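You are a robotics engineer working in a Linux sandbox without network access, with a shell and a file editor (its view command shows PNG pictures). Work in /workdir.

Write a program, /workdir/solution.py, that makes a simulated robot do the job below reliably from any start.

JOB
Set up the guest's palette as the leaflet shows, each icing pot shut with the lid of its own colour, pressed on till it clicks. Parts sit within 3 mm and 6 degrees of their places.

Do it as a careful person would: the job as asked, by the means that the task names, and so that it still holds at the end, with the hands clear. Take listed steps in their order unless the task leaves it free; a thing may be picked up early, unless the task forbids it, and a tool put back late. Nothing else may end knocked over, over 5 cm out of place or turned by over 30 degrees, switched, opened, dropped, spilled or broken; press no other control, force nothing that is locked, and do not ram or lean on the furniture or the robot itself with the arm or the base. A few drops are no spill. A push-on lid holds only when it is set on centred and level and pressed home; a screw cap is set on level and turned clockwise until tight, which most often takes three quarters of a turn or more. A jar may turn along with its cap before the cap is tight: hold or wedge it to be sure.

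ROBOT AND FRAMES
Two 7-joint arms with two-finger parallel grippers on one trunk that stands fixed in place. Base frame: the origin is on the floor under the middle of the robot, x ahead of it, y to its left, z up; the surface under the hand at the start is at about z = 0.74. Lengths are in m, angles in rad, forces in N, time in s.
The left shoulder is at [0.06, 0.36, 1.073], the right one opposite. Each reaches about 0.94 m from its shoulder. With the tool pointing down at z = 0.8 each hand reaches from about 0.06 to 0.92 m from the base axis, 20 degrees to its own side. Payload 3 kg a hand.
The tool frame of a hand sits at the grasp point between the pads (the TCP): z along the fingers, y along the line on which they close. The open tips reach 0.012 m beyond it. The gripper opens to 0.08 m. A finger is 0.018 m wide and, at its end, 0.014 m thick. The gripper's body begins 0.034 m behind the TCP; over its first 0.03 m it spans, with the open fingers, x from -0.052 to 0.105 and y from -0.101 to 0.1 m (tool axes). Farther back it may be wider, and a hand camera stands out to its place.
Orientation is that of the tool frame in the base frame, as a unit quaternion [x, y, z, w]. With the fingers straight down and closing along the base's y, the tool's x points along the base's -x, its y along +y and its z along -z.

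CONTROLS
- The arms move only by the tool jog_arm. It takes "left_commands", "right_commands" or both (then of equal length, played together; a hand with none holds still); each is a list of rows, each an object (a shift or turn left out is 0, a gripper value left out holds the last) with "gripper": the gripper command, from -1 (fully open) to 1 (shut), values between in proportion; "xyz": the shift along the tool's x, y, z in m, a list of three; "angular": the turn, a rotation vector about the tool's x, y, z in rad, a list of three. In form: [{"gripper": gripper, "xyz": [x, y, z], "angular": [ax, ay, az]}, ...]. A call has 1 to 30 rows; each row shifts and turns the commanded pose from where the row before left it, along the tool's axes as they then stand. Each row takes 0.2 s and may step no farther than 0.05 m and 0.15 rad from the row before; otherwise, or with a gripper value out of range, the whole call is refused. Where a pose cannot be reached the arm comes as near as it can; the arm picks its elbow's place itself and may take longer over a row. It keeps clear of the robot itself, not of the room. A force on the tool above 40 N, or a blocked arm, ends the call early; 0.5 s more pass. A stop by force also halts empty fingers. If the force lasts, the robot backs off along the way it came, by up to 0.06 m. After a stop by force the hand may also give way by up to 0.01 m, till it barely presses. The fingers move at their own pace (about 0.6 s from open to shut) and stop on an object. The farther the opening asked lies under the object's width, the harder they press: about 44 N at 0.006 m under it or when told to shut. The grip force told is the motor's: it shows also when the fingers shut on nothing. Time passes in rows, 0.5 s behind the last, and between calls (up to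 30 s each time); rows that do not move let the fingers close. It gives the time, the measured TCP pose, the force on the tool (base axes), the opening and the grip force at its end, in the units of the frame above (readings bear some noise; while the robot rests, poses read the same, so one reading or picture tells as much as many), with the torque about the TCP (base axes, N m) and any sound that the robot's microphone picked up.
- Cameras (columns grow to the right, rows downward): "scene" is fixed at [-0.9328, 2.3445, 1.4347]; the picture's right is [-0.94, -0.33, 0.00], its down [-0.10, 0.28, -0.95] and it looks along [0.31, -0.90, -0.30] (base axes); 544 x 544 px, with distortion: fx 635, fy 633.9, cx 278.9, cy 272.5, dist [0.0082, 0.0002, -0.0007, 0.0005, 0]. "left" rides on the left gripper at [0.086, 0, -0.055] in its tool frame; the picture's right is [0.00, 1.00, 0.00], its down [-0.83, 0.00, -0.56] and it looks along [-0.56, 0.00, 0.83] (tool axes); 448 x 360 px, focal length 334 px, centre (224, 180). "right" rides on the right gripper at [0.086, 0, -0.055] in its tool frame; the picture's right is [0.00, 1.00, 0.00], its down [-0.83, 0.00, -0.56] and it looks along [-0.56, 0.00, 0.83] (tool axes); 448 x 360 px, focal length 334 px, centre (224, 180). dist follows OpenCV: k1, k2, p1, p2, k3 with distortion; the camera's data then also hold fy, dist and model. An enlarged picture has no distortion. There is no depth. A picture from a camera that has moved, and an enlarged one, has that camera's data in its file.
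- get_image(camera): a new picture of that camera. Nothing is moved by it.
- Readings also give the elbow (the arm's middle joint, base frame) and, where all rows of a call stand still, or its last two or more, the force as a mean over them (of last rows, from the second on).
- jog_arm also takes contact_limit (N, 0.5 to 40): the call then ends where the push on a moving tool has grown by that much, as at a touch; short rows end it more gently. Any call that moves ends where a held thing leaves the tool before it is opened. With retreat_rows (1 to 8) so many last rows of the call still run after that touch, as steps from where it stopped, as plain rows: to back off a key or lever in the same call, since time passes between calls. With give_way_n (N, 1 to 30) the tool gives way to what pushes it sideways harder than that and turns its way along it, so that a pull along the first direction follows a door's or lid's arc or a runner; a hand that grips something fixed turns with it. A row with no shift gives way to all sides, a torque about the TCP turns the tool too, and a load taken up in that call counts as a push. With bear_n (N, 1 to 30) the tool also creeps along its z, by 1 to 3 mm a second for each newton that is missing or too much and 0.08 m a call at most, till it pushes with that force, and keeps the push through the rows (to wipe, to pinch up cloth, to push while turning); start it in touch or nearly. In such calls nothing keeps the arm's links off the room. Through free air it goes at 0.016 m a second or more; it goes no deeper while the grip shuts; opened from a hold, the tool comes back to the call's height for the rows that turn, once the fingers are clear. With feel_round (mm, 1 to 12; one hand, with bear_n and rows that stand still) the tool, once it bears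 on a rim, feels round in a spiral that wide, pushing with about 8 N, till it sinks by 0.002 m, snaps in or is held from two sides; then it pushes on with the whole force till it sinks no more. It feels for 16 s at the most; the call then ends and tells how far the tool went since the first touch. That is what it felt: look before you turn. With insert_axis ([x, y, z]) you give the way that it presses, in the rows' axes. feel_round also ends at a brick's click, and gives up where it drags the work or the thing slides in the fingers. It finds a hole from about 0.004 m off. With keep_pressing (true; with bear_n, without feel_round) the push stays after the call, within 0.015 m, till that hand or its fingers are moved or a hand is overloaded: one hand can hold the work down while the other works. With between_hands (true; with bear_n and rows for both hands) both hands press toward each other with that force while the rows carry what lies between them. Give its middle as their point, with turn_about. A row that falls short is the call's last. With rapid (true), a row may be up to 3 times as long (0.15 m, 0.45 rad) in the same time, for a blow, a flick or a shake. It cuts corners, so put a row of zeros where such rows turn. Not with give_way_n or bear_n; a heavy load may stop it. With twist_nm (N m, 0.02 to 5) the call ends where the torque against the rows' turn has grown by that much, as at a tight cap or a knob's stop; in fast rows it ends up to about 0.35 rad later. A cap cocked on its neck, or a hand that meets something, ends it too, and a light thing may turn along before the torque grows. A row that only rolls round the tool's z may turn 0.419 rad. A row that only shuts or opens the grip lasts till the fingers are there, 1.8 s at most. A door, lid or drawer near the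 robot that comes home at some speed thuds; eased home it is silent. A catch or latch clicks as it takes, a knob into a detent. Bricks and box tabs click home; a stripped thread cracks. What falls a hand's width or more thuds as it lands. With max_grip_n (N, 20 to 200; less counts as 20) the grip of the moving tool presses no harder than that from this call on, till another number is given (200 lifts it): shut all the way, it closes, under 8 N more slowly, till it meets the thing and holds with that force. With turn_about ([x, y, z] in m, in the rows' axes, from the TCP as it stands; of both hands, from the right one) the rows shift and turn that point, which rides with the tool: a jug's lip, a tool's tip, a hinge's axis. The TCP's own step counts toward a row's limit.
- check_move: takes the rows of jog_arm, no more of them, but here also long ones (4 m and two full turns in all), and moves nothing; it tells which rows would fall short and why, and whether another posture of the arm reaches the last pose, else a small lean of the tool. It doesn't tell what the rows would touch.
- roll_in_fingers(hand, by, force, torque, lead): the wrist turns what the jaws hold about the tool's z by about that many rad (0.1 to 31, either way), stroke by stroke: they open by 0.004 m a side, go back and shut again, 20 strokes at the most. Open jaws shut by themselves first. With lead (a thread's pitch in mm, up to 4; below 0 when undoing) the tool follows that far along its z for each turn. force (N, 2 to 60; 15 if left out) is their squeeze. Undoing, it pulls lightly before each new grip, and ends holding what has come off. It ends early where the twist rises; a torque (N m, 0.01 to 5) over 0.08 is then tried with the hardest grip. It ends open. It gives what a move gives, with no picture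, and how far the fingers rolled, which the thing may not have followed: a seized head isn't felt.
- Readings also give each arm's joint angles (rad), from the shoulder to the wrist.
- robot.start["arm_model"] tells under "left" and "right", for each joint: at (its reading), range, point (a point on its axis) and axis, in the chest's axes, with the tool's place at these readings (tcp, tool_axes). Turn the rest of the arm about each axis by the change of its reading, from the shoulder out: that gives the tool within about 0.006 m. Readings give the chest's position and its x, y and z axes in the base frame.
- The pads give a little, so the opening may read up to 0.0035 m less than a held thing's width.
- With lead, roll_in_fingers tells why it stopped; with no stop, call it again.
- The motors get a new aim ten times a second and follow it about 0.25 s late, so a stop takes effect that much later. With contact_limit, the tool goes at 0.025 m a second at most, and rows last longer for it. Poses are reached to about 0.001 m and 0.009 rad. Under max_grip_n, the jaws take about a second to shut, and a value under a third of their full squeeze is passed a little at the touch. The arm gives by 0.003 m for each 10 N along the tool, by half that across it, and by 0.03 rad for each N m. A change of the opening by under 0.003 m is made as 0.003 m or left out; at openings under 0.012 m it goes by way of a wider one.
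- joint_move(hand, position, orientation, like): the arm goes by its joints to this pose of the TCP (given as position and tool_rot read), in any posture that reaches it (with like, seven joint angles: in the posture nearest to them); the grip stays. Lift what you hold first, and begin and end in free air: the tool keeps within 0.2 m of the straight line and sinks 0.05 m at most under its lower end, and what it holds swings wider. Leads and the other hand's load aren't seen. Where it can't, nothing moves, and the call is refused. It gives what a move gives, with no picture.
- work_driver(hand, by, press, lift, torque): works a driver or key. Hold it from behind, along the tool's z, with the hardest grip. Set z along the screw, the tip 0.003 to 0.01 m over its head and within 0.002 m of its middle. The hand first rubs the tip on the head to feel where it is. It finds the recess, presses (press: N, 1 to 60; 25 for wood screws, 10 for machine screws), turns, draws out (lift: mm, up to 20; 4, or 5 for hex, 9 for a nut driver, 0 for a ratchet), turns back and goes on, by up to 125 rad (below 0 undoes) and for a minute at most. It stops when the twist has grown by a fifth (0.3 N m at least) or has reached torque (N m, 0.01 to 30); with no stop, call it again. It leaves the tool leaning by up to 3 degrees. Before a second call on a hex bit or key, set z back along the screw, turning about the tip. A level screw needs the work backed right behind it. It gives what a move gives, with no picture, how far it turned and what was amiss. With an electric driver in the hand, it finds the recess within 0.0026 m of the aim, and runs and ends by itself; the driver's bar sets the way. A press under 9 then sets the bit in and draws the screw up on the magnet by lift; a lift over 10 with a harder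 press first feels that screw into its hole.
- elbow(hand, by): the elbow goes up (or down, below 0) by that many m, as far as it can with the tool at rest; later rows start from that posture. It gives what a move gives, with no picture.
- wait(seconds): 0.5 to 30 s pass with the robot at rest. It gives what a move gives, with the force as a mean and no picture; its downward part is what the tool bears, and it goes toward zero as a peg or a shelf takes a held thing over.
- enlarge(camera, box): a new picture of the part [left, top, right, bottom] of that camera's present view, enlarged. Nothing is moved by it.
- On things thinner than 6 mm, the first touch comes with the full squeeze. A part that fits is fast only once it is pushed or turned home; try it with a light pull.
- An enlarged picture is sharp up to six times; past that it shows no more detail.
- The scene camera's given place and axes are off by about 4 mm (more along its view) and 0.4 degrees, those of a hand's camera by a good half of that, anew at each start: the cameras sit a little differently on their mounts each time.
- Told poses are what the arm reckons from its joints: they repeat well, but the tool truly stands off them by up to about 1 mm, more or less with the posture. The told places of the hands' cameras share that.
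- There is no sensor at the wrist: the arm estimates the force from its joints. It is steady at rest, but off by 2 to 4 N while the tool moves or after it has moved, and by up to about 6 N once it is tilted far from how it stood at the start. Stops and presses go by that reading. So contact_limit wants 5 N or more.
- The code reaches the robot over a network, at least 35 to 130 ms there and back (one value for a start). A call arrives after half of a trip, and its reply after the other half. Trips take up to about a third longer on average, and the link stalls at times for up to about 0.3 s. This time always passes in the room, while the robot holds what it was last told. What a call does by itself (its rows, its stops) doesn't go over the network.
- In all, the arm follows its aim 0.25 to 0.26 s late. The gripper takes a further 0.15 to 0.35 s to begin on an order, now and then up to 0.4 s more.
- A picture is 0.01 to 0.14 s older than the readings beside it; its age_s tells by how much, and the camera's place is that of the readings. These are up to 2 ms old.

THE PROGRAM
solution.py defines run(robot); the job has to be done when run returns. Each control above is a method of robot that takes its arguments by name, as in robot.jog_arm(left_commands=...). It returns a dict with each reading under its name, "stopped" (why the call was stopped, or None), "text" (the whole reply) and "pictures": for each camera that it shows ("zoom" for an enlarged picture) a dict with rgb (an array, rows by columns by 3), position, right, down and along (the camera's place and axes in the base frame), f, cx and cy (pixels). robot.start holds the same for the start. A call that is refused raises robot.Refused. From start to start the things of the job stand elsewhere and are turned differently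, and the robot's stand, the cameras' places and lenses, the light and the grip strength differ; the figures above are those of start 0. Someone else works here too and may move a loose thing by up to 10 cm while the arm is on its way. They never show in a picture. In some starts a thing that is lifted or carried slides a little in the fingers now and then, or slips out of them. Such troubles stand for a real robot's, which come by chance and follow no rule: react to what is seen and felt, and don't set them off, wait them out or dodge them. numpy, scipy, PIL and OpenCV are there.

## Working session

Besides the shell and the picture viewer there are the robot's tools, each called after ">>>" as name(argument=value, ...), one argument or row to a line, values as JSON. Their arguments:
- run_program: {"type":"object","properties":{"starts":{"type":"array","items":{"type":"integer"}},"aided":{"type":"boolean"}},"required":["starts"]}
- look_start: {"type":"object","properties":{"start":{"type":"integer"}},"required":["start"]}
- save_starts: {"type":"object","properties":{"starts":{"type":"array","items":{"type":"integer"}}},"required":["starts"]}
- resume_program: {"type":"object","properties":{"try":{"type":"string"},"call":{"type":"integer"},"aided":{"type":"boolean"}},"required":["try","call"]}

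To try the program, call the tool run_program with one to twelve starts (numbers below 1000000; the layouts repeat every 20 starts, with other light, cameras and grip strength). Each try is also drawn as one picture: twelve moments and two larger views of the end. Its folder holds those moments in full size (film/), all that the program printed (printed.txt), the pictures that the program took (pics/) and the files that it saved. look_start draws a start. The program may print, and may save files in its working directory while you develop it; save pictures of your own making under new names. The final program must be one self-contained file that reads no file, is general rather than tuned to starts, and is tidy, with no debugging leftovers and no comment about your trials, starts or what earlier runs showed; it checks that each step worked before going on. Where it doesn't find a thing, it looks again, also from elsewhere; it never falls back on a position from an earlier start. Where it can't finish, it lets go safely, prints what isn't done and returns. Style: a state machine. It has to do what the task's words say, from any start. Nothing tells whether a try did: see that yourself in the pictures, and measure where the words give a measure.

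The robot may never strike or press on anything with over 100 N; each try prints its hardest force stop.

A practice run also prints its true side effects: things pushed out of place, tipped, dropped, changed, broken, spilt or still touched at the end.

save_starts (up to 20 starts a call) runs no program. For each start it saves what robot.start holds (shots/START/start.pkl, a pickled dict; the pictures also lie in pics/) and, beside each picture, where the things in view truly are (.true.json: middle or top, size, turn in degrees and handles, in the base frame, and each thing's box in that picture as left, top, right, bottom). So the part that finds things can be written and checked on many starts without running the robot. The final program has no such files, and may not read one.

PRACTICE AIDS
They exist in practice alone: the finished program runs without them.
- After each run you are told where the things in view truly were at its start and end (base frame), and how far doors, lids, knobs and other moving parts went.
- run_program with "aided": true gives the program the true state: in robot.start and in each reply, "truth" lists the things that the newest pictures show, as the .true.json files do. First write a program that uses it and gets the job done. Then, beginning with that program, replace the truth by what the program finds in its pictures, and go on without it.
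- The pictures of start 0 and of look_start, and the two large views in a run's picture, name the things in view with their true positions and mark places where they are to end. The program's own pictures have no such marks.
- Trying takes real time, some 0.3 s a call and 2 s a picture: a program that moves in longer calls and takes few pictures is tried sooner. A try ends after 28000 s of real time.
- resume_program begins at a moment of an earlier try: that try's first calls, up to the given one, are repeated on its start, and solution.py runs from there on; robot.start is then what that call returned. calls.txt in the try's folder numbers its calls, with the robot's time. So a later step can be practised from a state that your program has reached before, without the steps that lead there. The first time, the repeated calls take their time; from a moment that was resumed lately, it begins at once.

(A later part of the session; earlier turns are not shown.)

```bash
cd /workdir && cat mk.sh && wc -l src/*.py && cat src/g_job.py
```

```text
#!/bin/bash
cd /workdir
if [ -f "tail_$1.py" ]; then cat tail.py tail_$1.py > /tmp/td.py; python build.py /tmp/td.py; elif [ "$1" = final ]; then python build.py; cp core.py solution.py; else python build.py tail.py; fi; python -c "import solution"
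   125 src/a_head.py
   536 src/b_vision.py
   202 src/c_find.py
    39 src/d_stereo.py
   120 src/e_scene.py
   367 src/f_hand.py
   574 src/g_job.py
  1963 total
# ---------------------------------------------------------------- the job

class State(enum.Enum):
    FIND_PALETTE = enum.auto()
    SURVEY = enum.auto()
    NEXT_PART = enum.auto()
    SEARCH = enum.auto()
    PLAN = enum.auto()
    APPROACH = enum.auto()
    GRASP = enum.auto()
    TURN_OVER = enum.auto()
    CARRY = enum.auto()
    FOLLOW_PALETTE = enum.auto()
    AIM = enum.auto()
    INSERT = enum.auto()
    PRESS = enum.auto()
    MISSED = enum.auto()
    RELEASE = enum.auto()
    VERIFY = enum.auto()
    LOST = enum.auto()
    FINAL_CHECK = enum.auto()
    GIVE_UP = enum.auto()
    WITHDRAW = enum.auto()
    END = enum.auto()


class Stuck(Exception):
    """The robot can't go on."""


class Job:
    """The state machine. Each state is the method of its name, and returns the next state."""

    MOST_VISITS = 24        # of one state, for one part
    HOVER = 60 * MM
    TOUCH = 7
    # Offsets in mm to aim at after each miss, first along the camera's view, in which it judges worst.
    PROBES = ((0, 0), (-2, 0), (2, 0), (0, 2), (0, -2), (-4, 0), (4, 0), (3, 3), (-3, -3), (3, -3), (-3, 3))
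    # Where each camera looks for obstacles: ahead of the palette, to its own side, and with what slant.
    LOOKOUTS = ((0.06, 0.17, 0.55), (-0.08, 0.38, 0.4), (0.04, 0.4, 0.1))
    # Where to look for a part that isn't near its last place, from the middle of the mat.
    STATIONS = ((0, 0), (0, 0.3), (0, -0.3), (-0.18, 0.15), (-0.18, -0.15), (0.2, 0.25), (0.2, -0.25),
                (0, 0.55), (0, -0.55))

    def __init__(self, robot):
        self.robot = robot
        self.hands = [Hand(robot, "left"), Hand(robot, "right")]
        self.scene = Scene()
        self.hand, self.part, self.chosen = self.hands[0], None, None
        self.target = self.likeness = None
        self.misses = collections.Counter()
        self.visits = collections.Counter()
        self.fitted = set()         # the parts that went home in the fingers: lids with a click, brushes turned right

    def run(self):
        state = State.FIND_PALETTE
        while state is not State.END:
            self.visits[state, self.part] += 1
            if self.visits[state, self.part] > self.MOST_VISITS:
                print(f"Too many tries at {state.name} for the {self.part}.")
                state = State.GIVE_UP
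            try:
                state = getattr(self, state.name.lower())()
            except (Stuck, self.robot.Refused) as trouble:
                print(trouble)
                state = State.END if state in (State.GIVE_UP, State.WITHDRAW) else State.GIVE_UP
        missing = [str(part) for part in self.scene.parts.values() if not part.seated]
        print("Not done: " + ", ".join(missing) + "." if missing else "The palette is set up.")

    # ------------------------------------------------------------ moving about

    def fly(self, hand, pose):
        """Goes to the pose by way of the safe height."""
        up, over = (hand.within_reach(Pose([*each.p[:2], max(each.p[2], SAFE_HEIGHT)], each.R))
                    for each in (hand.aim, pose))
        opening = None if hand.load else FULL_OPENING
        if length(over.p - up.p) < 0.1 and abs(hand.twist(over) - hand.twist(up)) < 1 and not hand.is_wound_up():
            return hand.move(up, over, pose, opening=opening)
        hand.move(up, opening=opening)
        if hand.pose.p[2] < SAFE_HEIGHT - 0.05 or not hand.swing_to(over):
            return False
        return length(pose.p - over.p) < MM or hand.move(pose)

    def travel(self, pose, opening=None):
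        """Goes to the pose on a low way round what is known to stand on the table."""
        hand = self.hand
        return hand.move(*route(self.scene, hand, pose, opening or hand.opening), opening=opening) and hand.arrived()

    def use(self, hand):
        """Makes this hand the working one, and puts the other out of its way."""
        self.hand = hand
        for other in self.hands:
            if other is not hand and length(other.pose.p - other.rest.p) > 0.02:
                if not any(self.fly(other, other.rest) for _ in range(3)):
                    raise Stuck(f"The {other.side} arm can't get out of the way.")

    def look_from(self, hand, places, slant):
        """Views from high camera places, as far as the hand reaches them."""
        views = []
        for place in places:
            self.fly(hand, hand.within_reach(hand.camera_at(np.array([*place, SAFE_HEIGHT + 0.1]), 0.0, slant)))
            views.append(hand.look())
        return views

    def look_round(self, place, distance):
        """Views of a place from three sides, by the hand that is better placed for it."""
        self.use(min(self.hands, key=lambda hand: abs(length((hand.shoulder - place)[:2]) - 0.48)
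                     - 0.08 * (hand is self.hand)))
        hand, views, slant = self.hand, [], 0.45
        for twist in np.array([1.7, 0.0, -1.7]) * (1 if hand.twist(hand.aim) > 0 else -1):
            yaw = hand.heading(Pose(place)) + twist - hand.sign * np.pi / 4
            back = turn_z(yaw) @ [-np.sin(slant), 0.0, np.cos(slant)]
            pose = hand.within_reach(hand.camera_at(place + distance * back, yaw, slant))
            while clearances(self.scene, [pose], FULL_OPENING)[0] < 25 * MM:
                pose = hand.within_reach(pose.shifted(UP * 0.02))
            if pose.p[2] > 1.02 or hand.is_wound_up() or not self.travel(pose, FULL_OPENING):
                self.fly(hand, pose)
            views.append(hand.look())
        return views

    # ------------------------------------------------------------ getting to know the table

    def find_palette(self):
        views = []
        for y, x in itertools.product((0.05, -0.2, 0.35, -0.5), (0.5, 0.7)):
            self.use(self.hands[0 if y > 0 else 1])
            views += self.look_from(self.hand, [(x, y)], 0.1)
            pose = spot_palette(self.scene.palette, views)
            if pose:
                self.scene.set_palette(pose)
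                return State.SURVEY
        raise Stuck("The palette is nowhere to be seen.")

    def survey(self):
        """Calibrates both cameras on the palette, and finds the parts and the obstacles."""
        scene, overview, points = self.scene, [], []
        stereo = np.array([(0, 0), (0.045, 0), (-0.02, 0.04), (-0.025, -0.035)])
        for hand in self.hands:
            self.use(hand)
            middle, side = scene.palette.pose.p[:2], np.array([1, hand.sign])
            near = self.look_from(hand, middle + side * [(-0.1, 0.1), (-0.07, 0.24)], 0.1)
            groups = [self.look_from(hand, middle + side * (x, y) + stereo, slant) for x, y, slant in self.LOOKOUTS]
            if not self.calibrate(hand, near):
                return State.FIND_PALETTE
            overview += near + [view for group in groups for view in group[1:3]]
            points += [raised_points(group) for group in groups]
        for part in scene.parts.values():
            part.pose = spot_standing(part, scene.floor(part), overview, [])
        scene.note_block()
        scene.set_clutter(np.vstack(points))
        return State.NEXT_PART

    def calibrate(self, hand, far_views):
        """Finds how the camera sits on the hand, from views of the palette at several yaws."""
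        palette, views = self.scene.palette, []
        station = np.array([*palette.pose.p[:2], 0.905])
        station += 0.03 * unit((hand.shoulder - station) * [1, 1, 0])
        for twist in (1.9, 0.65, -0.65, -1.9):
            yaw = hand.heading(Pose(station)) + hand.sign * (twist - np.pi / 4)
            pose = hand.within_reach(Pose(station, tool_axes(yaw, 0.15)))
            if hand.move(pose) if views else self.fly(hand, pose):
                views.append(hand.look())
        hand.mount, views = hand.told_mount, views + far_views
        pose = fit(palette, palette.pose, views, (0.02, 0.02, 0, 0, 0, 0.1), np.array([7, 4, 2, 1, 1]) * MM,
                   self.scene.occluders(palette), mount_spread=[3 * MM] * 3 + [0.005] * 3)
        self.scene.set_palette(pose)
        return all(support(palette, pose, [view], slack=1.5 * MM)[0] > 0.5 for view in views[:5])

    def track_palette(self, *views):
        """Refits the palette near its known pose; tells whether it is there."""
        palette, columns = self.scene.palette, self.scene.occluders(self.scene.palette)
        steps = np.arange(-6, 7, 1.5) * MM
        changes = grid(steps, steps, [0], [0], [0], [-0.03, 0, 0.03])
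        pose = search(palette, palette.pose, views, changes, 2 * MM, columns)
        pose = fit(palette, pose, views, (5 * MM, 5 * MM, 0, 0, 0, 0.03), (3 * MM, 1.5 * MM, MM), columns)
        share, count = support(palette, pose, views, columns)
        if share < 0.45 or count < 25:
            return False
        self.scene.set_palette(pose)
        return True

    def refind_palette(self, views):
        """Finds the palette in the views even if it has been moved; tells whether it is there."""
        if self.track_palette(*views):
            return True
        pose = spot_palette(self.scene.palette, views, self.scene.part_columns())
        if pose:
            self.scene.set_palette(pose)
        return bool(pose)

    def inspect(self, pose, reach):
        """Finds the part standing near the pose, under the hand; turns the hand for a second view if need be."""
        scene, part, hand = self.scene, self.part, self.hand
        views, home = [hand.look()], hand.aim

        def check(views):
            return check_standing(part, pose.p[:2], pose.p[2], views, scene.occluders(part), reach)[0]

        found = None if part.kind == "brush" else check(views)
        for angle in () if found else (1.0, -1.0, 0.6, -0.6):
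            aside = home.swung(angle, pose.p)
            way = hand.line(home, aside, 0.02, 0.12)
            if hand.reaches(aside) and clearances(scene, way, hand.opening, part).min() > 10 * MM:
                hand.move(aside)
                views.append(hand.look())
                hand.move(home)
                break
        return found or check(views) or check(views[-1:]), views

    def accept(self, pose):
        """Counts the part as done if, seen in that pose, it is in its seat as it should be."""
        part, mark = self.part, UP * 20 * MM
        needs_fitting = part.kind == "lid" or isinstance(part, FlatBrush)
        if (length(pose.apply(mark) - self.scene.seat(part).apply(mark)) > 3 * MM or pose.lean > 0.1
                or needs_fitting and part not in self.fitted):
            return False
        self.scene.set_seated(part, True)
        print(f"The {part} is in place.")
        return True

    # ------------------------------------------------------------ choosing and finding a part

    def next_part(self):
        self.part = next((part for part in self.scene.parts.values() if not part.seated), None)
        if not self.part:
            return State.FINAL_CHECK
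        return State.PLAN if self.part.pose else State.SEARCH

    def search(self):
        """Looks for the part, standing or fallen, round its last place and else all over the table."""
        scene, part = self.scene, self.part
        places = [np.r_[part.pose.p[:2], TABLE]] if part.pose else []
        for place in places + [scene.mat + [x, y, 0] for x, y in self.STATIONS]:
            views = self.look_round(place, 0.45)
            if all(view.shows(scene.palette.pose.p[None]) for view in views):
                self.refind_palette(views)
            self.refind_neighbours(place, views)
            part.pose = self.pick_out(place, views)
            if part.pose:
                scene.note_block()
                scene.forget_clutter(part)
                self.accept(part.pose)
                return State.NEXT_PART
        raise Stuck(f"The {part} is nowhere to be seen.")

    def refind_neighbours(self, place, views):
        """Follows the parts that stand near the place, in case they have been pushed."""
        scene = self.scene
        for each in scene.loose_parts_near(place, 0.15):
            if each is not self.part:
                pose, columns = each.pose, scene.occluders(each)
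                found = check_standing(each, pose.p[:2], pose.p[2], views, columns, 14 * MM)[0]
                each.pose = found or spot_standing(each, scene.floor(each), views, columns) or pose

    def pick_out(self, place, views):
        """Looks closely at all that resembles the part in the views, the nearest first; gives its pose or None."""
        scene, part = self.scene, self.part
        columns = scene.part_columns(part)
        standing = spot_standing(part, scene.floor(part), views, scene.occluders(part))
        if standing and part.kind == "brush":
            return standing
        hearts = [standing.apply(UP * part.heart)] if standing else []
        for heart in sorted(lumps(part, views, place, columns), key=lambda heart: length(heart - place)):
            pose, weight = pose_near(part, heart, views, columns)
            if weight > 1.2:
                hearts.append(pose.apply(UP * part.heart))
        for heart in sorted(hearts, key=lambda heart: length(heart - place) + 0.3 * scene.in_clutter(heart)):
            part.pose = Pose(heart - UP * part.heart)
            pose = identify(part, heart, self.look_round(heart, 0.26), columns, scene.levels(part))
            if pose:
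                return pose
        return None

    def choose(self, part, passes):
        """Takes the best plan that the robot can follow, from the first pass that has one; tells whether it did."""
        for usual, aside in passes:
            plans = [plan for hand in self.hands for plan in plans_for(self.scene, hand, part, usual, aside)]
            for plan in sorted(plans, key=lambda plan: plan.cost):
                hand = plan.hand
                self.use(hand)
                if hand.is_wound_up():
                    self.fly(hand, Pose([*self.scene.mat[:2], SAFE_HEIGHT], tool_axes(0)))
                pick, place = (pose @ plan.grip.hold.inverse() for pose in (plan.pick, plan.place))
                over_pick, over_place = (pose.shifted(UP * self.HOVER) for pose in (pick, place))
                if hand.can_follow([over_pick, pick, over_pick, over_place, place]):
                    self.part, self.chosen = part, plan
                    return True
        return False

    def plan(self):
        """Chooses hand and grip: to the seat if that can be done, else aside at first; or makes room for them."""
        scene, part = self.scene, self.part
        passes = [(True, False), (True, True)] * int(scene.stands(part))
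        if self.choose(part, passes + [(False, False)] * (part.kind == "brush") + [(False, True)]):
            return State.APPROACH
        print(f"No hand has a clear way to take the {part}.")
        for other in scene.loose_parts_near(part.pose.apply(UP * part.heart), 0.08):
            if other is not part and scene.stands(other) and self.choose(other, [(True, True)]):
                return State.APPROACH
        return State.SEARCH

    # ------------------------------------------------------------ taking it

    def approach(self):
        """Goes over the part and finds its exact place."""
        scene, part, plan, hand = self.scene, self.part, self.chosen, self.hand
        if not self.travel(plan.grasp.shifted(UP * self.HOVER), plan.grip.opening):
            hand.blocked.append(plan.grasp)
            self.fly(hand, hand.rest)
            return State.NEXT_PART
        if not plan.grip.usual:
            views, columns = [hand.look()], scene.part_columns(part)
            plan.pick = fit(part, plan.pick, views, (MM, MM, MM, 0.01, 0.01, 0), (3 * MM, *CLOSE_WINDOWS), columns)
            share, count = support(part, plan.pick, views, columns)
            return State.GRASP if share > 0.35 or count < 12 or self.visits[State.APPROACH, part] > 2 else State.SEARCH
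        pose, _ = self.inspect(part.pose, 14 * MM)
        if not pose:
            return State.SEARCH
        if self.accept(pose):
            return State.NEXT_PART
        moved, part.pose = length(pose.p - part.pose.p), pose
        plan.pick = Pose(upright(part).p, plan.pick.R)
        return State.GRASP if moved < 5 * MM else State.NEXT_PART

    def is_still_there(self):
        """A last look at the standing part. If it is hidden, or after several tries, the fingers are left to tell."""
        part, place, views, columns = self.part, self.part.pose.p, [self.hand.look()], self.scene.occluders(self.part)
        if self.visits[State.GRASP, part] > 2 or support(part, part.pose, views, columns)[1] < 30:
            return True
        pose, _ = check_standing(part, place[:2], place[2], views, columns, 2 * MM)
        return bool(pose) and length(pose.p - place) < 4 * MM

    def grasp(self):
        part, plan, hand, grip = self.part, self.chosen, self.hand, self.chosen.grip
        aim = hand.aim_for(plan.grasp)
        above = min(plan.pick.apply(part.points())[:, 2].max() - aim.p[2] + 20 * MM, self.HOVER)
        if hand.move(aim.shifted(UP * self.HOVER), aim.shifted(UP * above), contact_limit=self.TOUCH):
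            if grip.usual and not self.is_still_there():
                return self.back_off(f"The {part} is no longer where it was.")
            hand.move(hand.aim_for(plan.grasp), contact_limit=self.TOUCH)
        if length(hand.pose.p - plan.grasp.p) > 3.5 * MM:
            hand.blocked.append(plan.grasp)
            return self.back_off(f"The fingers didn't get round the {part}.")
        hand.set_opening(0.0, max_grip_n=part.squeeze)
        if not hand.holds(grip.width):
            edgewise = isinstance(part, FlatBrush) and grip.usual and hand.opening > grip.width
            hand.set_opening(grip.opening + 4 * MM)
            state = self.back_off(f"The {part} is not between the fingers as it should be.")
            part.yaw += edgewise * np.pi / 3
            return State.PLAN if edgewise else state
        part.pose = Pose((hand.pose.inverse() @ plan.pick).p * [1, 0, 1], grip.hold.R)
        part.holder, part.taken, hand.load = hand, True, part
        self.fitted.discard(part)
        if part.kind != "brush":
            self.note_hold()
        hand.rise(36 * MM if part.kind == "brush" and grip.usual else 20 * MM, step=0.02)
        return State.CARRY

    def back_off(self, trouble):
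        print(trouble)
        self.hand.rise(self.HOVER, step=0.02)
        return State.SEARCH

    def note_hold(self):
        """Measures how the part, not yet lifted, sits in the shut fingers, and keeps its looks."""
        part, columns, view = self.part, self.scene.occluders(self.part), self.hand.look()
        if self.chosen.grip.usual and part.kind != "shaker":        # a shaker's holes have placed it better
            part.pose = fit(part, part.pose, [view], (MM, 0.5 * MM, 0, 0, 0, 0), (3 * MM, *CLOSE_WINDOWS), columns)
        self.likeness = Likeness(part, view, columns)

    def track_load(self, view):
        """Finds how the part lies in the fingers by now; tells whether it has slid much."""
        part, before = self.part, self.part.pose
        part.pose = (part if part.kind == "brush" else self.likeness).hold_in(view)
        return length(part.pose.p - before.p) > 4 * MM or (before.inverse() @ part.pose).lean > 0.06

    def turn_over(self):
        """The other hand takes the upturned part by its top, in the air, and is to set it aside."""
        part, giver, taker = self.part, self.hand, self.hands[self.hand is self.hands[0]]
        grip, back = next(usual_grips(part))[0], Pose(-UP * 0.08)
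        meeting = Pose([0.45, 0.0, SAFE_HEIGHT], tool_axes(-giver.sign * np.pi / 2, -np.pi / 2) @ turn_z(np.pi / 4))
        if self.fly(giver, meeting) and not giver.is_empty():
            self.track_load(giver.look())
            grasp = min((giver.pose @ part.pose @ spin @ grip.hold.inverse() for spin in SPINS[12::24]),
                        key=lambda pose: pose.R[2, 0])
            if self.fly(taker, grasp @ back) and taker.move(taker.aim_for(grasp), contact_limit=self.TOUCH):
                taker.set_opening(0.0, max_grip_n=part.squeeze)
            if taker.holds(grip.width):
                part.pose, part.holder, giver.load, taker.load = grip.hold, taker, None, part
            free = giver if taker.load else taker
            free.set_opening(FULL_OPENING)
            free.move(free.aim @ back)
            free.slipped = False
        self.use(part.holder)
        self.fly(self.hand, Pose(meeting.p, tool_axes(0)))
        if taker.load:
            self.chosen = Plan(0.0, taker, grip, None, Pose(self.scene.mat), aside=True)
            self.note_hold()
        return State.CARRY

    def lost(self):
        part, hand = self.part, self.hand
        part.yaw = (hand.pose @ part.pose).yaw
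        part.pose, part.holder, hand.load, hand.slipped = Pose([*hand.pose.p[:2], TABLE]), None, None, False
        return self.back_off(f"The {part} has slipped out of the fingers.")

    # ------------------------------------------------------------ setting it in

    def goal(self):
        """Where the held part's foot is to go, and the height at which it first meets something there."""
        if self.chosen.aside:
            return self.chosen.place.p, self.chosen.place.p[2]
        return self.scene.seat(self.part).p, self.scene.seat_top(self.part)

    def tool_over(self, place, height):
        return Pose([*place[:2], height], self.chosen.place.R) @ self.part.pose.inverse()

    def height_left(self):
        return (self.hand.pose @ self.part.pose).p[2] - self.target[2]

    def carry(self):
        """Takes the part over its seat or, if it can't be set in as it is held, over a free spot."""
        scene, part, plan, hand = self.scene, self.part, self.chosen, self.hand
        if hand.is_empty():
            return State.LOST
        if is_upturned(part.pose):
            return State.TURN_OVER
        for plan.aside in (True,) if plan.aside else (False, True):
            places = places_for(scene, hand, part, plan.grip._replace(hold=part.pose), plan.aside)
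            if places:
                _, plan.place = min(places, key=lambda way: way[0] + 30 * length(way[1].p - plan.place.p)
                                    + 3 * length(turn_vector(way[1].R @ plan.place.R.T)))
                place, top = self.goal()
                over = self.tool_over(place, top + (30 if part.kind == "brush" else 40) * MM)
                return State.AIM if self.travel(over) else State.CARRY
        raise Stuck(f"There is no clear way to set the {part} down.")

    def follow_palette(self):
        """The palette isn't where it was: looks for it from higher up."""
        hand, views = self.hand, []
        for shift in ([0, 0, 0.08], [0, 0.06, 0.04], [0, -0.12, 0], [-0.08, 0.06, 0.06]):
            hand.move(hand.within_reach(hand.aim.shifted(shift)), step=0.03)
            views.append(hand.look())
            if hand.is_empty() or self.refind_palette(views):
                return State.CARRY
        raise Stuck("The palette is nowhere to be seen.")

    def aim(self):
        """Brings the part's foot just over its goal, judging both from the same picture."""
        scene, part, plan, hand = self.scene, self.part, self.chosen, self.hand
        view = hand.look()
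        if self.track_load(view):
            return State.CARRY
        if not self.track_palette(view) and plan.grip.usual and not plan.aside:
            return State.FOLLOW_PALETTE
        self.target, top = self.goal()
        if part.kind == "lid" and not plan.aside:
            pot = scene.parts["pot", part.colour]
            pose, _ = check_standing(pot, pot.pose.p[:2], pot.pose.p[2], [view], scene.occluders(pot), 2 * MM)
            if pose:
                self.target = self.target + pose.p - pot.pose.p
        probe = self.PROBES[self.misses[part] % len(self.PROBES)]
        self.target = self.target + turn_z(plan.place.yaw) @ [*probe, 0.0] * MM
        for clearance in (14 * MM,) if plan.aside else (6 * MM, 2.5 * MM):
            aim = hand.aim_for(self.tool_over(self.target, top + clearance))
            level = Pose([*aim.p[:2], max(aim.p[2], hand.aim.p[2])], aim.R)
            if not hand.move(level, aim, step=0.015, contact_limit=self.TOUCH):
                return State.MISSED
        return State.PRESS if part.kind == "lid" and not plan.aside else State.INSERT

    def insert(self):
        hand, plan = self.hand, self.chosen
        hand.rise(-self.height_left() - (3 if plan.aside else 0.3) * MM, step=0.0025, contact_limit=self.TOUCH)
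        depth = self.goal()[1] - self.target[2]
        if hand.is_empty() or self.height_left() > (12 * MM if plan.aside else 0.4 * depth):
            return State.MISSED
        if plan.grip.usual and not plan.aside:
            self.fitted.add(self.part)
        return State.RELEASE

    def press(self):
        """Eases the lid on in small steps, in which it centres the pot, and presses till it clicks."""
        part, hand = self.part, self.hand
        hand.heard, unloaded = "", hand.force[2]
        for _ in range(20):
            entering = self.height_left() > 4 * MM
            if hand.is_empty() or hand.force[2] - unloaded > (8 if entering else 30):
                break
            if self.height_left() < -5 * MM:
                print(f"The {part} meets no pot.")
                self.scene.set_seated(self.scene.parts["pot", part.colour], False)
                self.chosen.aside = True
                break
            hand.rise(-1.5 * MM if entering else -2.5 * MM)
            if "snap" in hand.heard or "click" in hand.heard:
                self.fitted.add(part)
                return State.RELEASE
        return State.MISSED

    def missed(self):
        """The part didn't go in: backs off for another aim or, after several, to take it anew."""
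        part, plan, hand = self.part, self.chosen, self.hand
        if hand.is_empty():
            return State.LOST
        early = (hand.pose @ part.pose).p[2] - self.goal()[1]
        if part.kind == "brush" and 2.5 * MM < early < 20 * MM:
            part.pose = part.pose @ Pose(-UP * early)
        self.misses[part] += 1
        plan.aside |= self.misses[part] >= 5 and part.kind != "brush"
        hand.move(hand.pose.shifted(UP * (15 * MM + max(0, -early))), step=0.01)
        return State.CARRY

    def release(self):
        part, plan, hand = self.part, self.chosen, self.hand
        hand.set_opening(release_for(part, plan.grip.width))
        part.pose, part.holder, hand.load = Pose([*self.target[:2], self.goal()[0][2]], plan.place.R), None, None
        hand.move(Pose([*hand.aim.p[:2], hand.pose.p[2] + self.HOVER], hand.aim.R), step=0.02)
        hand.slipped, self.misses[part], part.yaw = False, 0, plan.place.yaw
        if plan.aside:
            part.pose = Pose([*part.pose.apply(UP * part.heart * (part.pose.lean > 1))[:2], TABLE])
            return State.SEARCH if plan.place.lean > 1 else State.NEXT_PART
        if isinstance(part, FlatBrush) and not plan.grip.usual:
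            part.yaw += np.pi / 2       # it lay with its blade across the fingers
            return State.PLAN
        return State.VERIFY

    def verify(self):
        pose, views = self.inspect(self.part.pose, 4 * MM)
        if self.track_palette(*views) and pose and self.accept(pose):
            return State.NEXT_PART
        print(f"The {self.part} is not seen in its place.")
        return State.SEARCH

    # ------------------------------------------------------------ ending

    def final_check(self):
        """Looks the palette over; a part that doesn't show in its seat is looked for anew."""
        scene = self.scene
        views = self.look_round(scene.palette.pose.p, 0.33)
        self.refind_palette(views)
        for part in scene.parts.values():
            seat = scene.seat(part).p
            if part.kind != "pot" and not self.visits[State.FINAL_CHECK, part]:
                if not check_standing(part, seat[:2], seat[2], views, scene.occluders(part), 2 * MM)[0]:
                    print(f"The {part} is no longer seen in its place.")
                    self.visits[State.FINAL_CHECK, part] += 1
                    scene.set_seated(part, False)
                    self.part = part
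                    return State.SEARCH
        return State.WITHDRAW

    def give_up(self):
        """Sets down what is held, gently, on a free spot if there is one."""
        hand = self.hand
        if hand.load and not hand.is_empty():
            part = hand.load
            for spot in free_spots(self.scene, part):
                over = Pose([*spot[:2], hand.aim.p[2]], hand.aim.R)
                if hand.reaches(over) and self.travel(over):
                    break
            lowest = (hand.pose @ part.pose).apply(part.points())[:, 2].min()
            hand.rise(TABLE - lowest - 2 * MM, step=0.005, contact_limit=self.TOUCH)
            hand.set_opening(release_for(part, hand.opening))
            hand.rise(self.HOVER, step=0.02)
        hand.load = None
        return State.WITHDRAW

    def withdraw(self):
        self.use(None)
        return State.END


def run(robot):
    Job(robot).run()
```

```bash
cd /workdir && cat src/f_hand.py
```

```text
# ---------------------------------------------------------------- the hands

FULL_OPENING = 0.08
SAFE_HEIGHT = 1.08                      # a hand this high clears all that stands on the table
FINGERS_DOWN = np.diag([-1.0, 1.0, -1.0])


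def tool_axes(yaw, tilt=0.0):
    """Fingers down and closing level. At yaw 0 the camera is on the robot's side; a tilt above 0 raises it."""
    return turn_z(yaw) @ turn([0.0, tilt, 0.0]) @ FINGERS_DOWN


def finger_points(opening):
    half = opening / 2 / MM
    one = np.vstack([grid([-10, 0, 10], half + np.array([0, 7, 14]), [13])]
                    + [grid([-10, 0, 10], [half + thick], [z]) for z, thick in ((2, 14), (-8, 14), (-21, 20))])
    return np.vstack([one, one * [1, -1, 1]]) * MM


def hand_points():
    """Points on the gripper's body, its camera, the box opposite, and the wrist."""
    across, angles = np.linspace(-103, 103, 19), np.linspace(0, 2 * np.pi, 16, endpoint=False)
    wrist = [[58 * np.cos(a), 58 * np.sin(a), z] for a in angles for z in (-110, -150, -200, -250)]
    return np.vstack([grid([-22, 0, 22], across, [-34]), grid([-32, 32], across, [-60, -100]),
                      grid([0], [-103, 103], [-60, -100]), grid([45, 57], [-12, 0, 12], [-50]),
                      grid([70, 83, 96, 110], [-14, 0, 14], [-45]), grid([110], [-14, 0, 14], [-65, -85]),
                      grid([-54, -42], [-24, -12, 0, 12, 24], [-45]), grid([-54], [-24, 0, 24], [-81]), wrist]) * MM


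class Hand:
    """One arm with its gripper and camera."""

    BODY = hand_points()

    def __init__(self, robot, side):
        self.robot, self.side, self.sign = robot, side, 1 if side == "left" else -1
        self.shoulder = np.array(robot.start["chest position"]) + [0.06, 0.36 * self.sign, 0.0]
        self.rest = Pose([0.28, 0.6 * self.sign, SAFE_HEIGHT + 0.02], tool_axes(0))
        self.heard, self.slipped = "", False
        self.read(robot.start)
        self.aim = self.pose
        self.told_mount = self.pose.inverse() @ camera_pose(robot.start["pictures"][side])
        self.mount = self.told_mount
        self.load = None
        self.blocked = []       # poses that it didn't get to

    def read(self, reply):
        rotation = Rotation.from_quat(reply[f"{self.side}_tool_rot"])
        self.pose = Pose(reply[f"{self.side}_position"], rotation.as_matrix())
        self.opening = reply[f"{self.side}_gripper_width"]
        self.squeeze = reply[f"{self.side}_finger_force"]
        self.force = np.array(reply[f"{self.side}_contact_force"])
        self.joints = reply[f"{self.side}_joint angles"]
        self.heard += str(reply.get("heard") or "")
        self.slipped |= "left the tool" in (reply["stopped"] or "")

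    def heading(self, pose):
        offset = pose.p - self.shoulder
        return np.arctan2(offset[1], offset[0])

    def twist(self, pose):
        """The wrist's turn from the middle of its range."""
        return wrap(pose.yaw - self.heading(pose) + self.sign * np.pi / 4)

    def stretch(self, pose):
        """The distance from the shoulder to the wrist joint."""
        along = pose.R[:, 2]
        offset = pose.p - 0.207 * along - self.shoulder
        return length(offset - 0.088 * unit(offset - (offset @ along) * along))

    def reaches(self, pose, slack=0.0):
        """Whether the pose is within the arm's range, and clear of the other arm at rest."""
        other_arm = np.array([self.shoulder, self.rest.p])[:, None, :2] * [1, -1]
        apart = length(other_arm - pose.apply([0 * UP, -0.2 * UP])[:, :2]).min(1)
        return (0.224 - slack < self.stretch(pose) < 0.703 + slack and abs(self.twist(pose)) < 2.45 + 15 * slack
                and np.all(apart + slack > [0.26, 0.32]))

    def effort(self, pose):
        """How near the pose comes to the arm's limits, to the other arm's side, and to poses that were blocked."""
        stretch = self.stretch(pose)
        angles = [length(turn_vector(pose.R.T @ each.R)) for each in self.blocked if length(pose.p - each.p) < 0.03]
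        return (0.25 * (self.twist(pose) - self.sign * 0.5) ** 2 + 30 * max(0, stretch - 0.66)
                + 50 * max(0, 0.26 - stretch) + 5 * max(0, -self.sign * pose.p[1] - 0.1)
                + sum(3 + 12 * max(0, 1 - angle / 1.2) for angle in angles))

    def within_reach(self, pose):
        """The pose, drawn toward the shoulder or pushed away from it as far as needed."""
        outward = 5 * MM * unit((pose.p - self.shoulder) * [1, 1, 0])
        for _ in range(100):
            stretch = self.stretch(pose)
            if 0.23 < stretch < 0.705:
                break
            pose = pose.shifted(outward if stretch < 0.5 else -outward)
        return pose

    def is_wound_up(self):
        """Whether the upper arm or the forearm has rolled far from the posture that has the elbow on top."""
        return max(abs(self.joints[2]), abs(self.joints[4])) > 1.3

    def line(self, start, end, step, angle):
        """Poses on the way from start to end, easing in and out, with the wrist kept within its range."""
        swing = self.twist(end) + self.heading(end) - self.twist(start) - self.heading(start)
        rest = turn_vector(turn_z(-swing) @ end.R @ start.R.T)
        count = np.ceil(1.3 * max(length(end.p - start.p) / step, length(rest) / angle + abs(swing) / angle, 0.1))
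        shares = np.arange(1, count + 1) / count
        shares -= 0.3 * np.sin(2 * np.pi * shares) / (2 * np.pi)
        return [Pose(start.p + s * (end.p - start.p), turn_z(s * swing) @ turn(s * rest) @ start.R) for s in shares]

    def way(self, start, stops, step, angle):
        return [pose for pair in itertools.pairwise([start, *stops]) for pose in self.line(*pair, step, angle)]

    @staticmethod
    def rows(start, poses):
        steps = [before.inverse() @ after for before, after in itertools.pairwise([start, *poses])]
        return [{"xyz": step.p.tolist(), "angular": turn_vector(step.R).tolist()} for step in steps]

    def jog(self, rows, **limits):
        """Plays the rows; tells whether they ran to their end."""
        reply = self.robot.jog_arm(**{f"{self.side}_commands": rows}, **limits)
        self.read(reply)
        if reply["stopped"] or "out of reach" in reply["text"]:
            self.aim = self.pose
            return False
        return True

    def move(self, *stops, step=0.048, opening=None, **limits):
        """Moves straight from stop to stop; tells whether nothing ended the move early."""
        poses = self.way(self.aim, stops, step, 0.145)
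        rows = self.rows(self.aim, poses)
        if opening is not None:
            rows[0]["gripper"] = 1 - 2 * opening / FULL_OPENING
        if not all(self.jog(rows[first:first + 30], **limits) for first in range(0, len(rows), 30)):
            return False
        return self.settle(poses[-1])

    def swing_to(self, pose):
        """Goes to the pose by the joints, which also brings the elbow back on top; for free air only."""
        posture = [-self.sign * self.heading(pose), -0.3, 0.0, 2.4, 0.0, 1.0, self.sign * self.twist(pose) - np.pi / 4]
        try:
            self.read(self.robot.joint_move(hand=self.side, position=pose.p.tolist(), like=list(map(float, posture)),
                                            orientation=Rotation.from_matrix(pose.R).as_quat().tolist()))
        except self.robot.Refused:
            return self.move(pose)
        return self.settle(pose)

    def settle(self, pose):
        """Takes the pose as the aim, unless the hand has stayed far from it."""
        self.aim = pose
        near = self.arrived(15 * MM, 0.1)
        if not near:
            self.aim = self.pose
        return near

    def rise(self, height, **options):
        return self.move(self.aim.shifted(UP * height), **options)

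    def aim_for(self, pose):
        """What to aim at to get to the pose, given how far the hand stands off its present aim."""
        return Pose(pose.p + self.aim.p - self.pose.p, pose.R @ self.pose.R.T @ self.aim.R)

    def arrived(self, distance=4 * MM, angle=0.03):
        return length(self.pose.p - self.aim.p) < distance and length(turn_vector(self.pose.R.T @ self.aim.R)) < angle

    def can_follow(self, stops):
        """Asks the robot whether it reaches the stops one after the other."""
        rows = self.rows(self.aim, self.way(self.aim, stops, 0.5, 1.5))
        return "every row is in reach" in self.robot.check_move(**{f"{self.side}_commands": rows})["text"]

    def set_opening(self, opening, **limits):
        return self.jog([{"gripper": 1 - 2 * opening / FULL_OPENING}], **limits)

    def holds(self, width):
        return -4 * MM < self.opening - width < 1.2 * MM and self.squeeze > 5

    def is_empty(self):
        return self.slipped or self.opening < 2 * MM

    def look(self):
        """A picture, taken once the arm has come to rest."""
        self.read(self.robot.wait(seconds=0.5))
        return View(self.robot.get_image(camera=self.side)["pictures"][self.side], self)

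    def camera_at(self, place, yaw, slant):
        """The pose that puts the camera at the place, looking that far from straight down."""
        along = self.told_mount.R[:, 2]
        axes = tool_axes(yaw, np.arctan2(-along[0], along[2]) - slant)
        return Pose(place - axes @ self.told_mount.p, axes)


# ---------------------------------------------------------------- planning

SPINS = [Pose(R=turn_z(angle)) for angle in np.radians(np.arange(0, 360, 7.5))]
TILTS = np.radians([0, -12, 12, -22, 24, -30, 36, 50])

# hold: the part's pose in the tool frame; width: the part's, between the pads; opening: the jaws', round it;
# usual: whether it is a grip for a standing part, with which it can be fitted for good
Grip = collections.namedtuple("Grip", "hold width opening usual strain")


def clearances(scene, poses, opening, *but, load=()):
    """For each pose of a hand, with the points of its load, how near it comes to an obstacle."""
    body = len(Hand.BODY)
    shape = np.vstack([Hand.BODY, finger_points(opening), np.reshape(load, (-1, 3))])
    points = np.array([pose.apply(shape) for pose in poses]).reshape(len(poses), len(shape), 3)
    gaps = np.minimum(scene.gap(points, *but).min(1), points[:, :body, 2].min(1) - TABLE - BOARD)
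    return np.where(scene.height_over_floor(points[:, body:]).min(1) > -0.5 * MM, gaps, -1.0)


def route(scene, hand, end, opening):
    """Stops that lead the hand to the end: straight up, across as low as is clear, and straight down."""
    start, front, part = hand.aim, scene.palette.pose.p - [0.05, 0.0, 0.0], hand.load
    load = part.pose.apply(part.points()) if part else ()
    if part and part.kind == "brush":
        load = np.vstack([load, load + UP * 12 * MM])       # room for it to slide in the fingers
    for z in np.arange(max(start.p[2], end.p[2]), 1.02, 0.015):
        first, last = Pose([*start.p[:2], z], start.R), Pose([*end.p[:2], z], end.R)
        detour = [Pose([*front[:2], z], pose.R) for pose in (start, end)]
        for stops in ([last], [*detour, last]):
            poses = hand.way(first, stops, 0.02, 0.12)
            if (all(hand.reaches(pose, 9 * MM) for pose in poses)
                    and clearances(scene, [first, *poses], opening, part, load=load).min() > 14 * MM):
                return [first, *stops, end]
    high = max(SAFE_HEIGHT + (part.grip_at if part else 0), start.p[2], end.p[2])
    return [hand.within_reach(Pose([*pose.p[:2], high], pose.R)) for pose in (start, end)] + [end]


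def hold_for(tilt, height, depth):
    """The hold of a tool that is tilted so against the part's axis and meets it at that height, so far past the TCP."""
    axes = tool_axes(0, tilt)
    return Pose(UP * height - depth * axes[:, 2], axes).inverse()


def tilt_of(hold):
    return np.arctan2(hold.R[0, 2], -hold.R[2, 2])


def is_upturned(hold):
    """Whether the hand holds the part from under its foot, so that only the other hand can set it upright."""
    return abs(tilt_of(hold)) > 2.5


def usual_grips(part):
    """The grips for a part that stands. A lid is taken with the fingertips."""
    opening = part.width + (18 if part.kind == "brush" else 13) * MM
    for tilt in TILTS:
        hold, strain = hold_for(tilt, part.grip_at, 0.0), 7 * abs(tilt)
        if part.kind == "lid":
            height = part.grip_at + 9 * MM * abs(np.sin(tilt)) - 4 * MM * (1 - np.cos(tilt))
            hold, strain = hold_for(tilt, height, 8 * MM), 2 * strain
        yield [Grip(hold, part.width, opening, True, strain + 0.5 * (tilt != 0))]


def other_grips(part, aside):
    """The grips for a part that lies, leans or is hemmed in, in groups that differ only in depth and opening."""
    def has_room(hold, width):
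        fingers = (stance(part, hold) @ hold.inverse()).apply(finger_points(width))
        return hold.apply(part.points())[:, 2].min() > -31 * MM and (not aside or fingers[:, 2].min() > 0)

    for (height, width), tilt in itertools.product(np.array(part.other_grips) * MM, np.radians(range(-180, 180, 10))):
        if abs(abs(tilt) - part.pose.lean) < 0.9:
            strain = (4 if tilt > 0 else 6) * max(0, abs(tilt) - part.steady)
            strain += 20 * abs(part.other_grips[0][0] * MM - height)
            holds = [(hold_for(tilt, height, depth * MM), depth) for depth in (2, 6, 8.5, 11)]
            yield [Grip(hold, width, width + margin * MM, False, strain + 0.03 * depth ** 2 + 0.7 * (11 - margin))
                   for hold, depth in holds if has_room(hold, width) for margin in (11, 6)]


def stance(part, hold):
    """How the part, held so, is set on the table: leaning as much as spares the tool its tilt, or else lying."""
    if is_upturned(hold):
        return part.reversed(Pose())
    tilt = tilt_of(hold)
    lean = np.clip(np.clip(tilt, -0.45, 0.7) - tilt, -part.steady, part.steady)
    if abs(tilt + lean) > 1.3 or part.kind == "brush":
        lean = -np.copysign(np.pi / 2, tilt)
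    return Pose().nudged(np.array([0, 0, 0, 0, lean, 0]), np.array([np.sign(lean) * part.girth, 0, 0]))


def free_spots(scene, part):
    """Places on the mat round the palette with room for the part, the roomiest first."""
    places = scene.mat + grid(np.arange(-0.16, 0.17, 0.04), np.arange(-0.28, 0.29, 0.04), [0])
    room = np.minimum(scene.gap(places + UP * 5 * MM, part), scene.palette.gap(places))
    merit = room - 0.1 * length(places - [0.4, 0.0, TABLE])
    return [places[i] for i in np.argsort(-merit) if room[i] > part.radius + 12 * MM][:20]


def rate(scene, hand, part, poses, grip, load=()):
    """The poses in which the hand can hold the part with that grip, each with its cost, the best first."""
    from_part = grip.hold.inverse()
    ways = [(pose, pose @ from_part) for pose in poses]
    ways = [(pose, tool) for pose, tool in ways if abs(tool.R[2, 1]) < 0.27 and tool.R[2, 2] < 0.05
            and hand.reaches(tool) and hand.reaches(tool.shifted(UP * 0.06))]
    on_its_pot = part.kind == "lid" and length(poses[0].p - scene.seat(part).p) < 15 * MM
    but = [part, scene.parts["pot", part.colour]] if on_its_pot else [part]
    gaps = clearances(scene, [tool for _, tool in ways], grip.opening, *but, load=load) / MM
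    rated = [(0.03 * max(0, 15 - gap) ** 2 + 2 * max(0, 3 - gap) + hand.effort(tool), pose)
             for (pose, tool), gap in zip(ways, gaps) if gap > (2 if grip.usual else -1)]
    return sorted(rated, key=lambda way: way[0])


def spun(part, pose, grip):
    """The poses that are the same as this one to that grip."""
    return [pose @ spin for spin in SPINS[::24 if isinstance(part, FlatBrush) and grip.usual else 1]]


def upright(part):
    """The upright pose in which the part is gripped at the same point as it stands."""
    return Pose(part.pose.apply(UP * part.grip_at) - UP * part.grip_at, turn_z(part.yaw))


def release_for(part, width):
    return width + (13 if part.kind == "brush" else 7) * MM


def places_for(scene, hand, part, grip, aside):
    """The poses in which the hand can set the part down, in its seat or aside, with their costs, the best first."""
    grip = grip._replace(opening=release_for(part, grip.width))
    if not aside:
        return rate(scene, hand, part, spun(part, scene.seat(part), grip), grip)
    leaning = stance(part, grip.hold)
    leaning = leaning.shifted(-leaning.apply(UP * part.height / 2) * [1, 1, 0])
    poses = [Pose(spot) @ spin @ leaning for spot in free_spots(scene, part) for spin in SPINS[::3]]
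    places = rate(scene, hand, part, poses, grip, grip.hold.apply(part.points())) if poses else []
    places = [(cost + 6 * length(pose.p - [0.4, 0.0, TABLE]) + 8 * (pose.lean > 1), pose) for cost, pose in places]
    return sorted(places, key=lambda place: place[0])


def picks_for(scene, hand, part, grips):
    """The best of the grips, and the poses in which it can take the part, with their costs, the best first."""
    options = []
    for grip in grips:
        poses = spun(part, upright(part) if grip.usual else part.pose, grip)
        picks = [(cost + grip.strain + 5 * (not grip.usual) * (np.pi - (pose @ grip.hold.inverse()).lean), pose)
                 for cost, pose in rate(scene, hand, part, poses, grip)]
        if picks:
            options.append((grip, sorted(picks, key=lambda pick: pick[0])))
    return min(options, key=lambda option: option[1][0][0], default=None)


class Plan:
    """Which hand takes a part with which grip, and the part's poses where it is picked up and set down."""

    def __init__(self, cost, hand, grip, pick, place, aside):
        self.cost, self.hand, self.grip, self.pick, self.place, self.aside = cost, hand, grip, pick, place, aside

    @property
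    def grasp(self):
        return self.pick @ self.grip.hold.inverse()


def plans_for(scene, hand, part, usual, aside):
    """A few ways for the hand to bring the part to its seat or, to be taken anew, aside."""
    groups = usual_grips(part) if usual else other_grips(part, aside)
    options = filter(None, (picks_for(scene, hand, part, grips) for grips in groups))
    bias = 0.6 * (length(hand.pose.p - hand.rest.p) < 0.02)
    plans = []
    for grip, picks in sorted(options, key=lambda option: option[1][0][0]):
        if sum(plan.cost < picks[0][0] + bias for plan in plans) >= 3 or len(plans) >= 15:
            break
        places = places_for(scene, hand, part, grip, aside)[:48]
        pairs = [(pick_cost + place_cost + 0.15 * abs(wrap(pick.yaw - place.yaw)), pick, place)
                 for (pick_cost, pick), (place_cost, place) in itertools.product(picks, places)]
        pairs.sort(key=lambda pair: pair[0])
        plans += [Plan(cost + bias, hand, grip, pick, place, aside) for cost, pick, place in pairs[:120:40]]
    return plans
```

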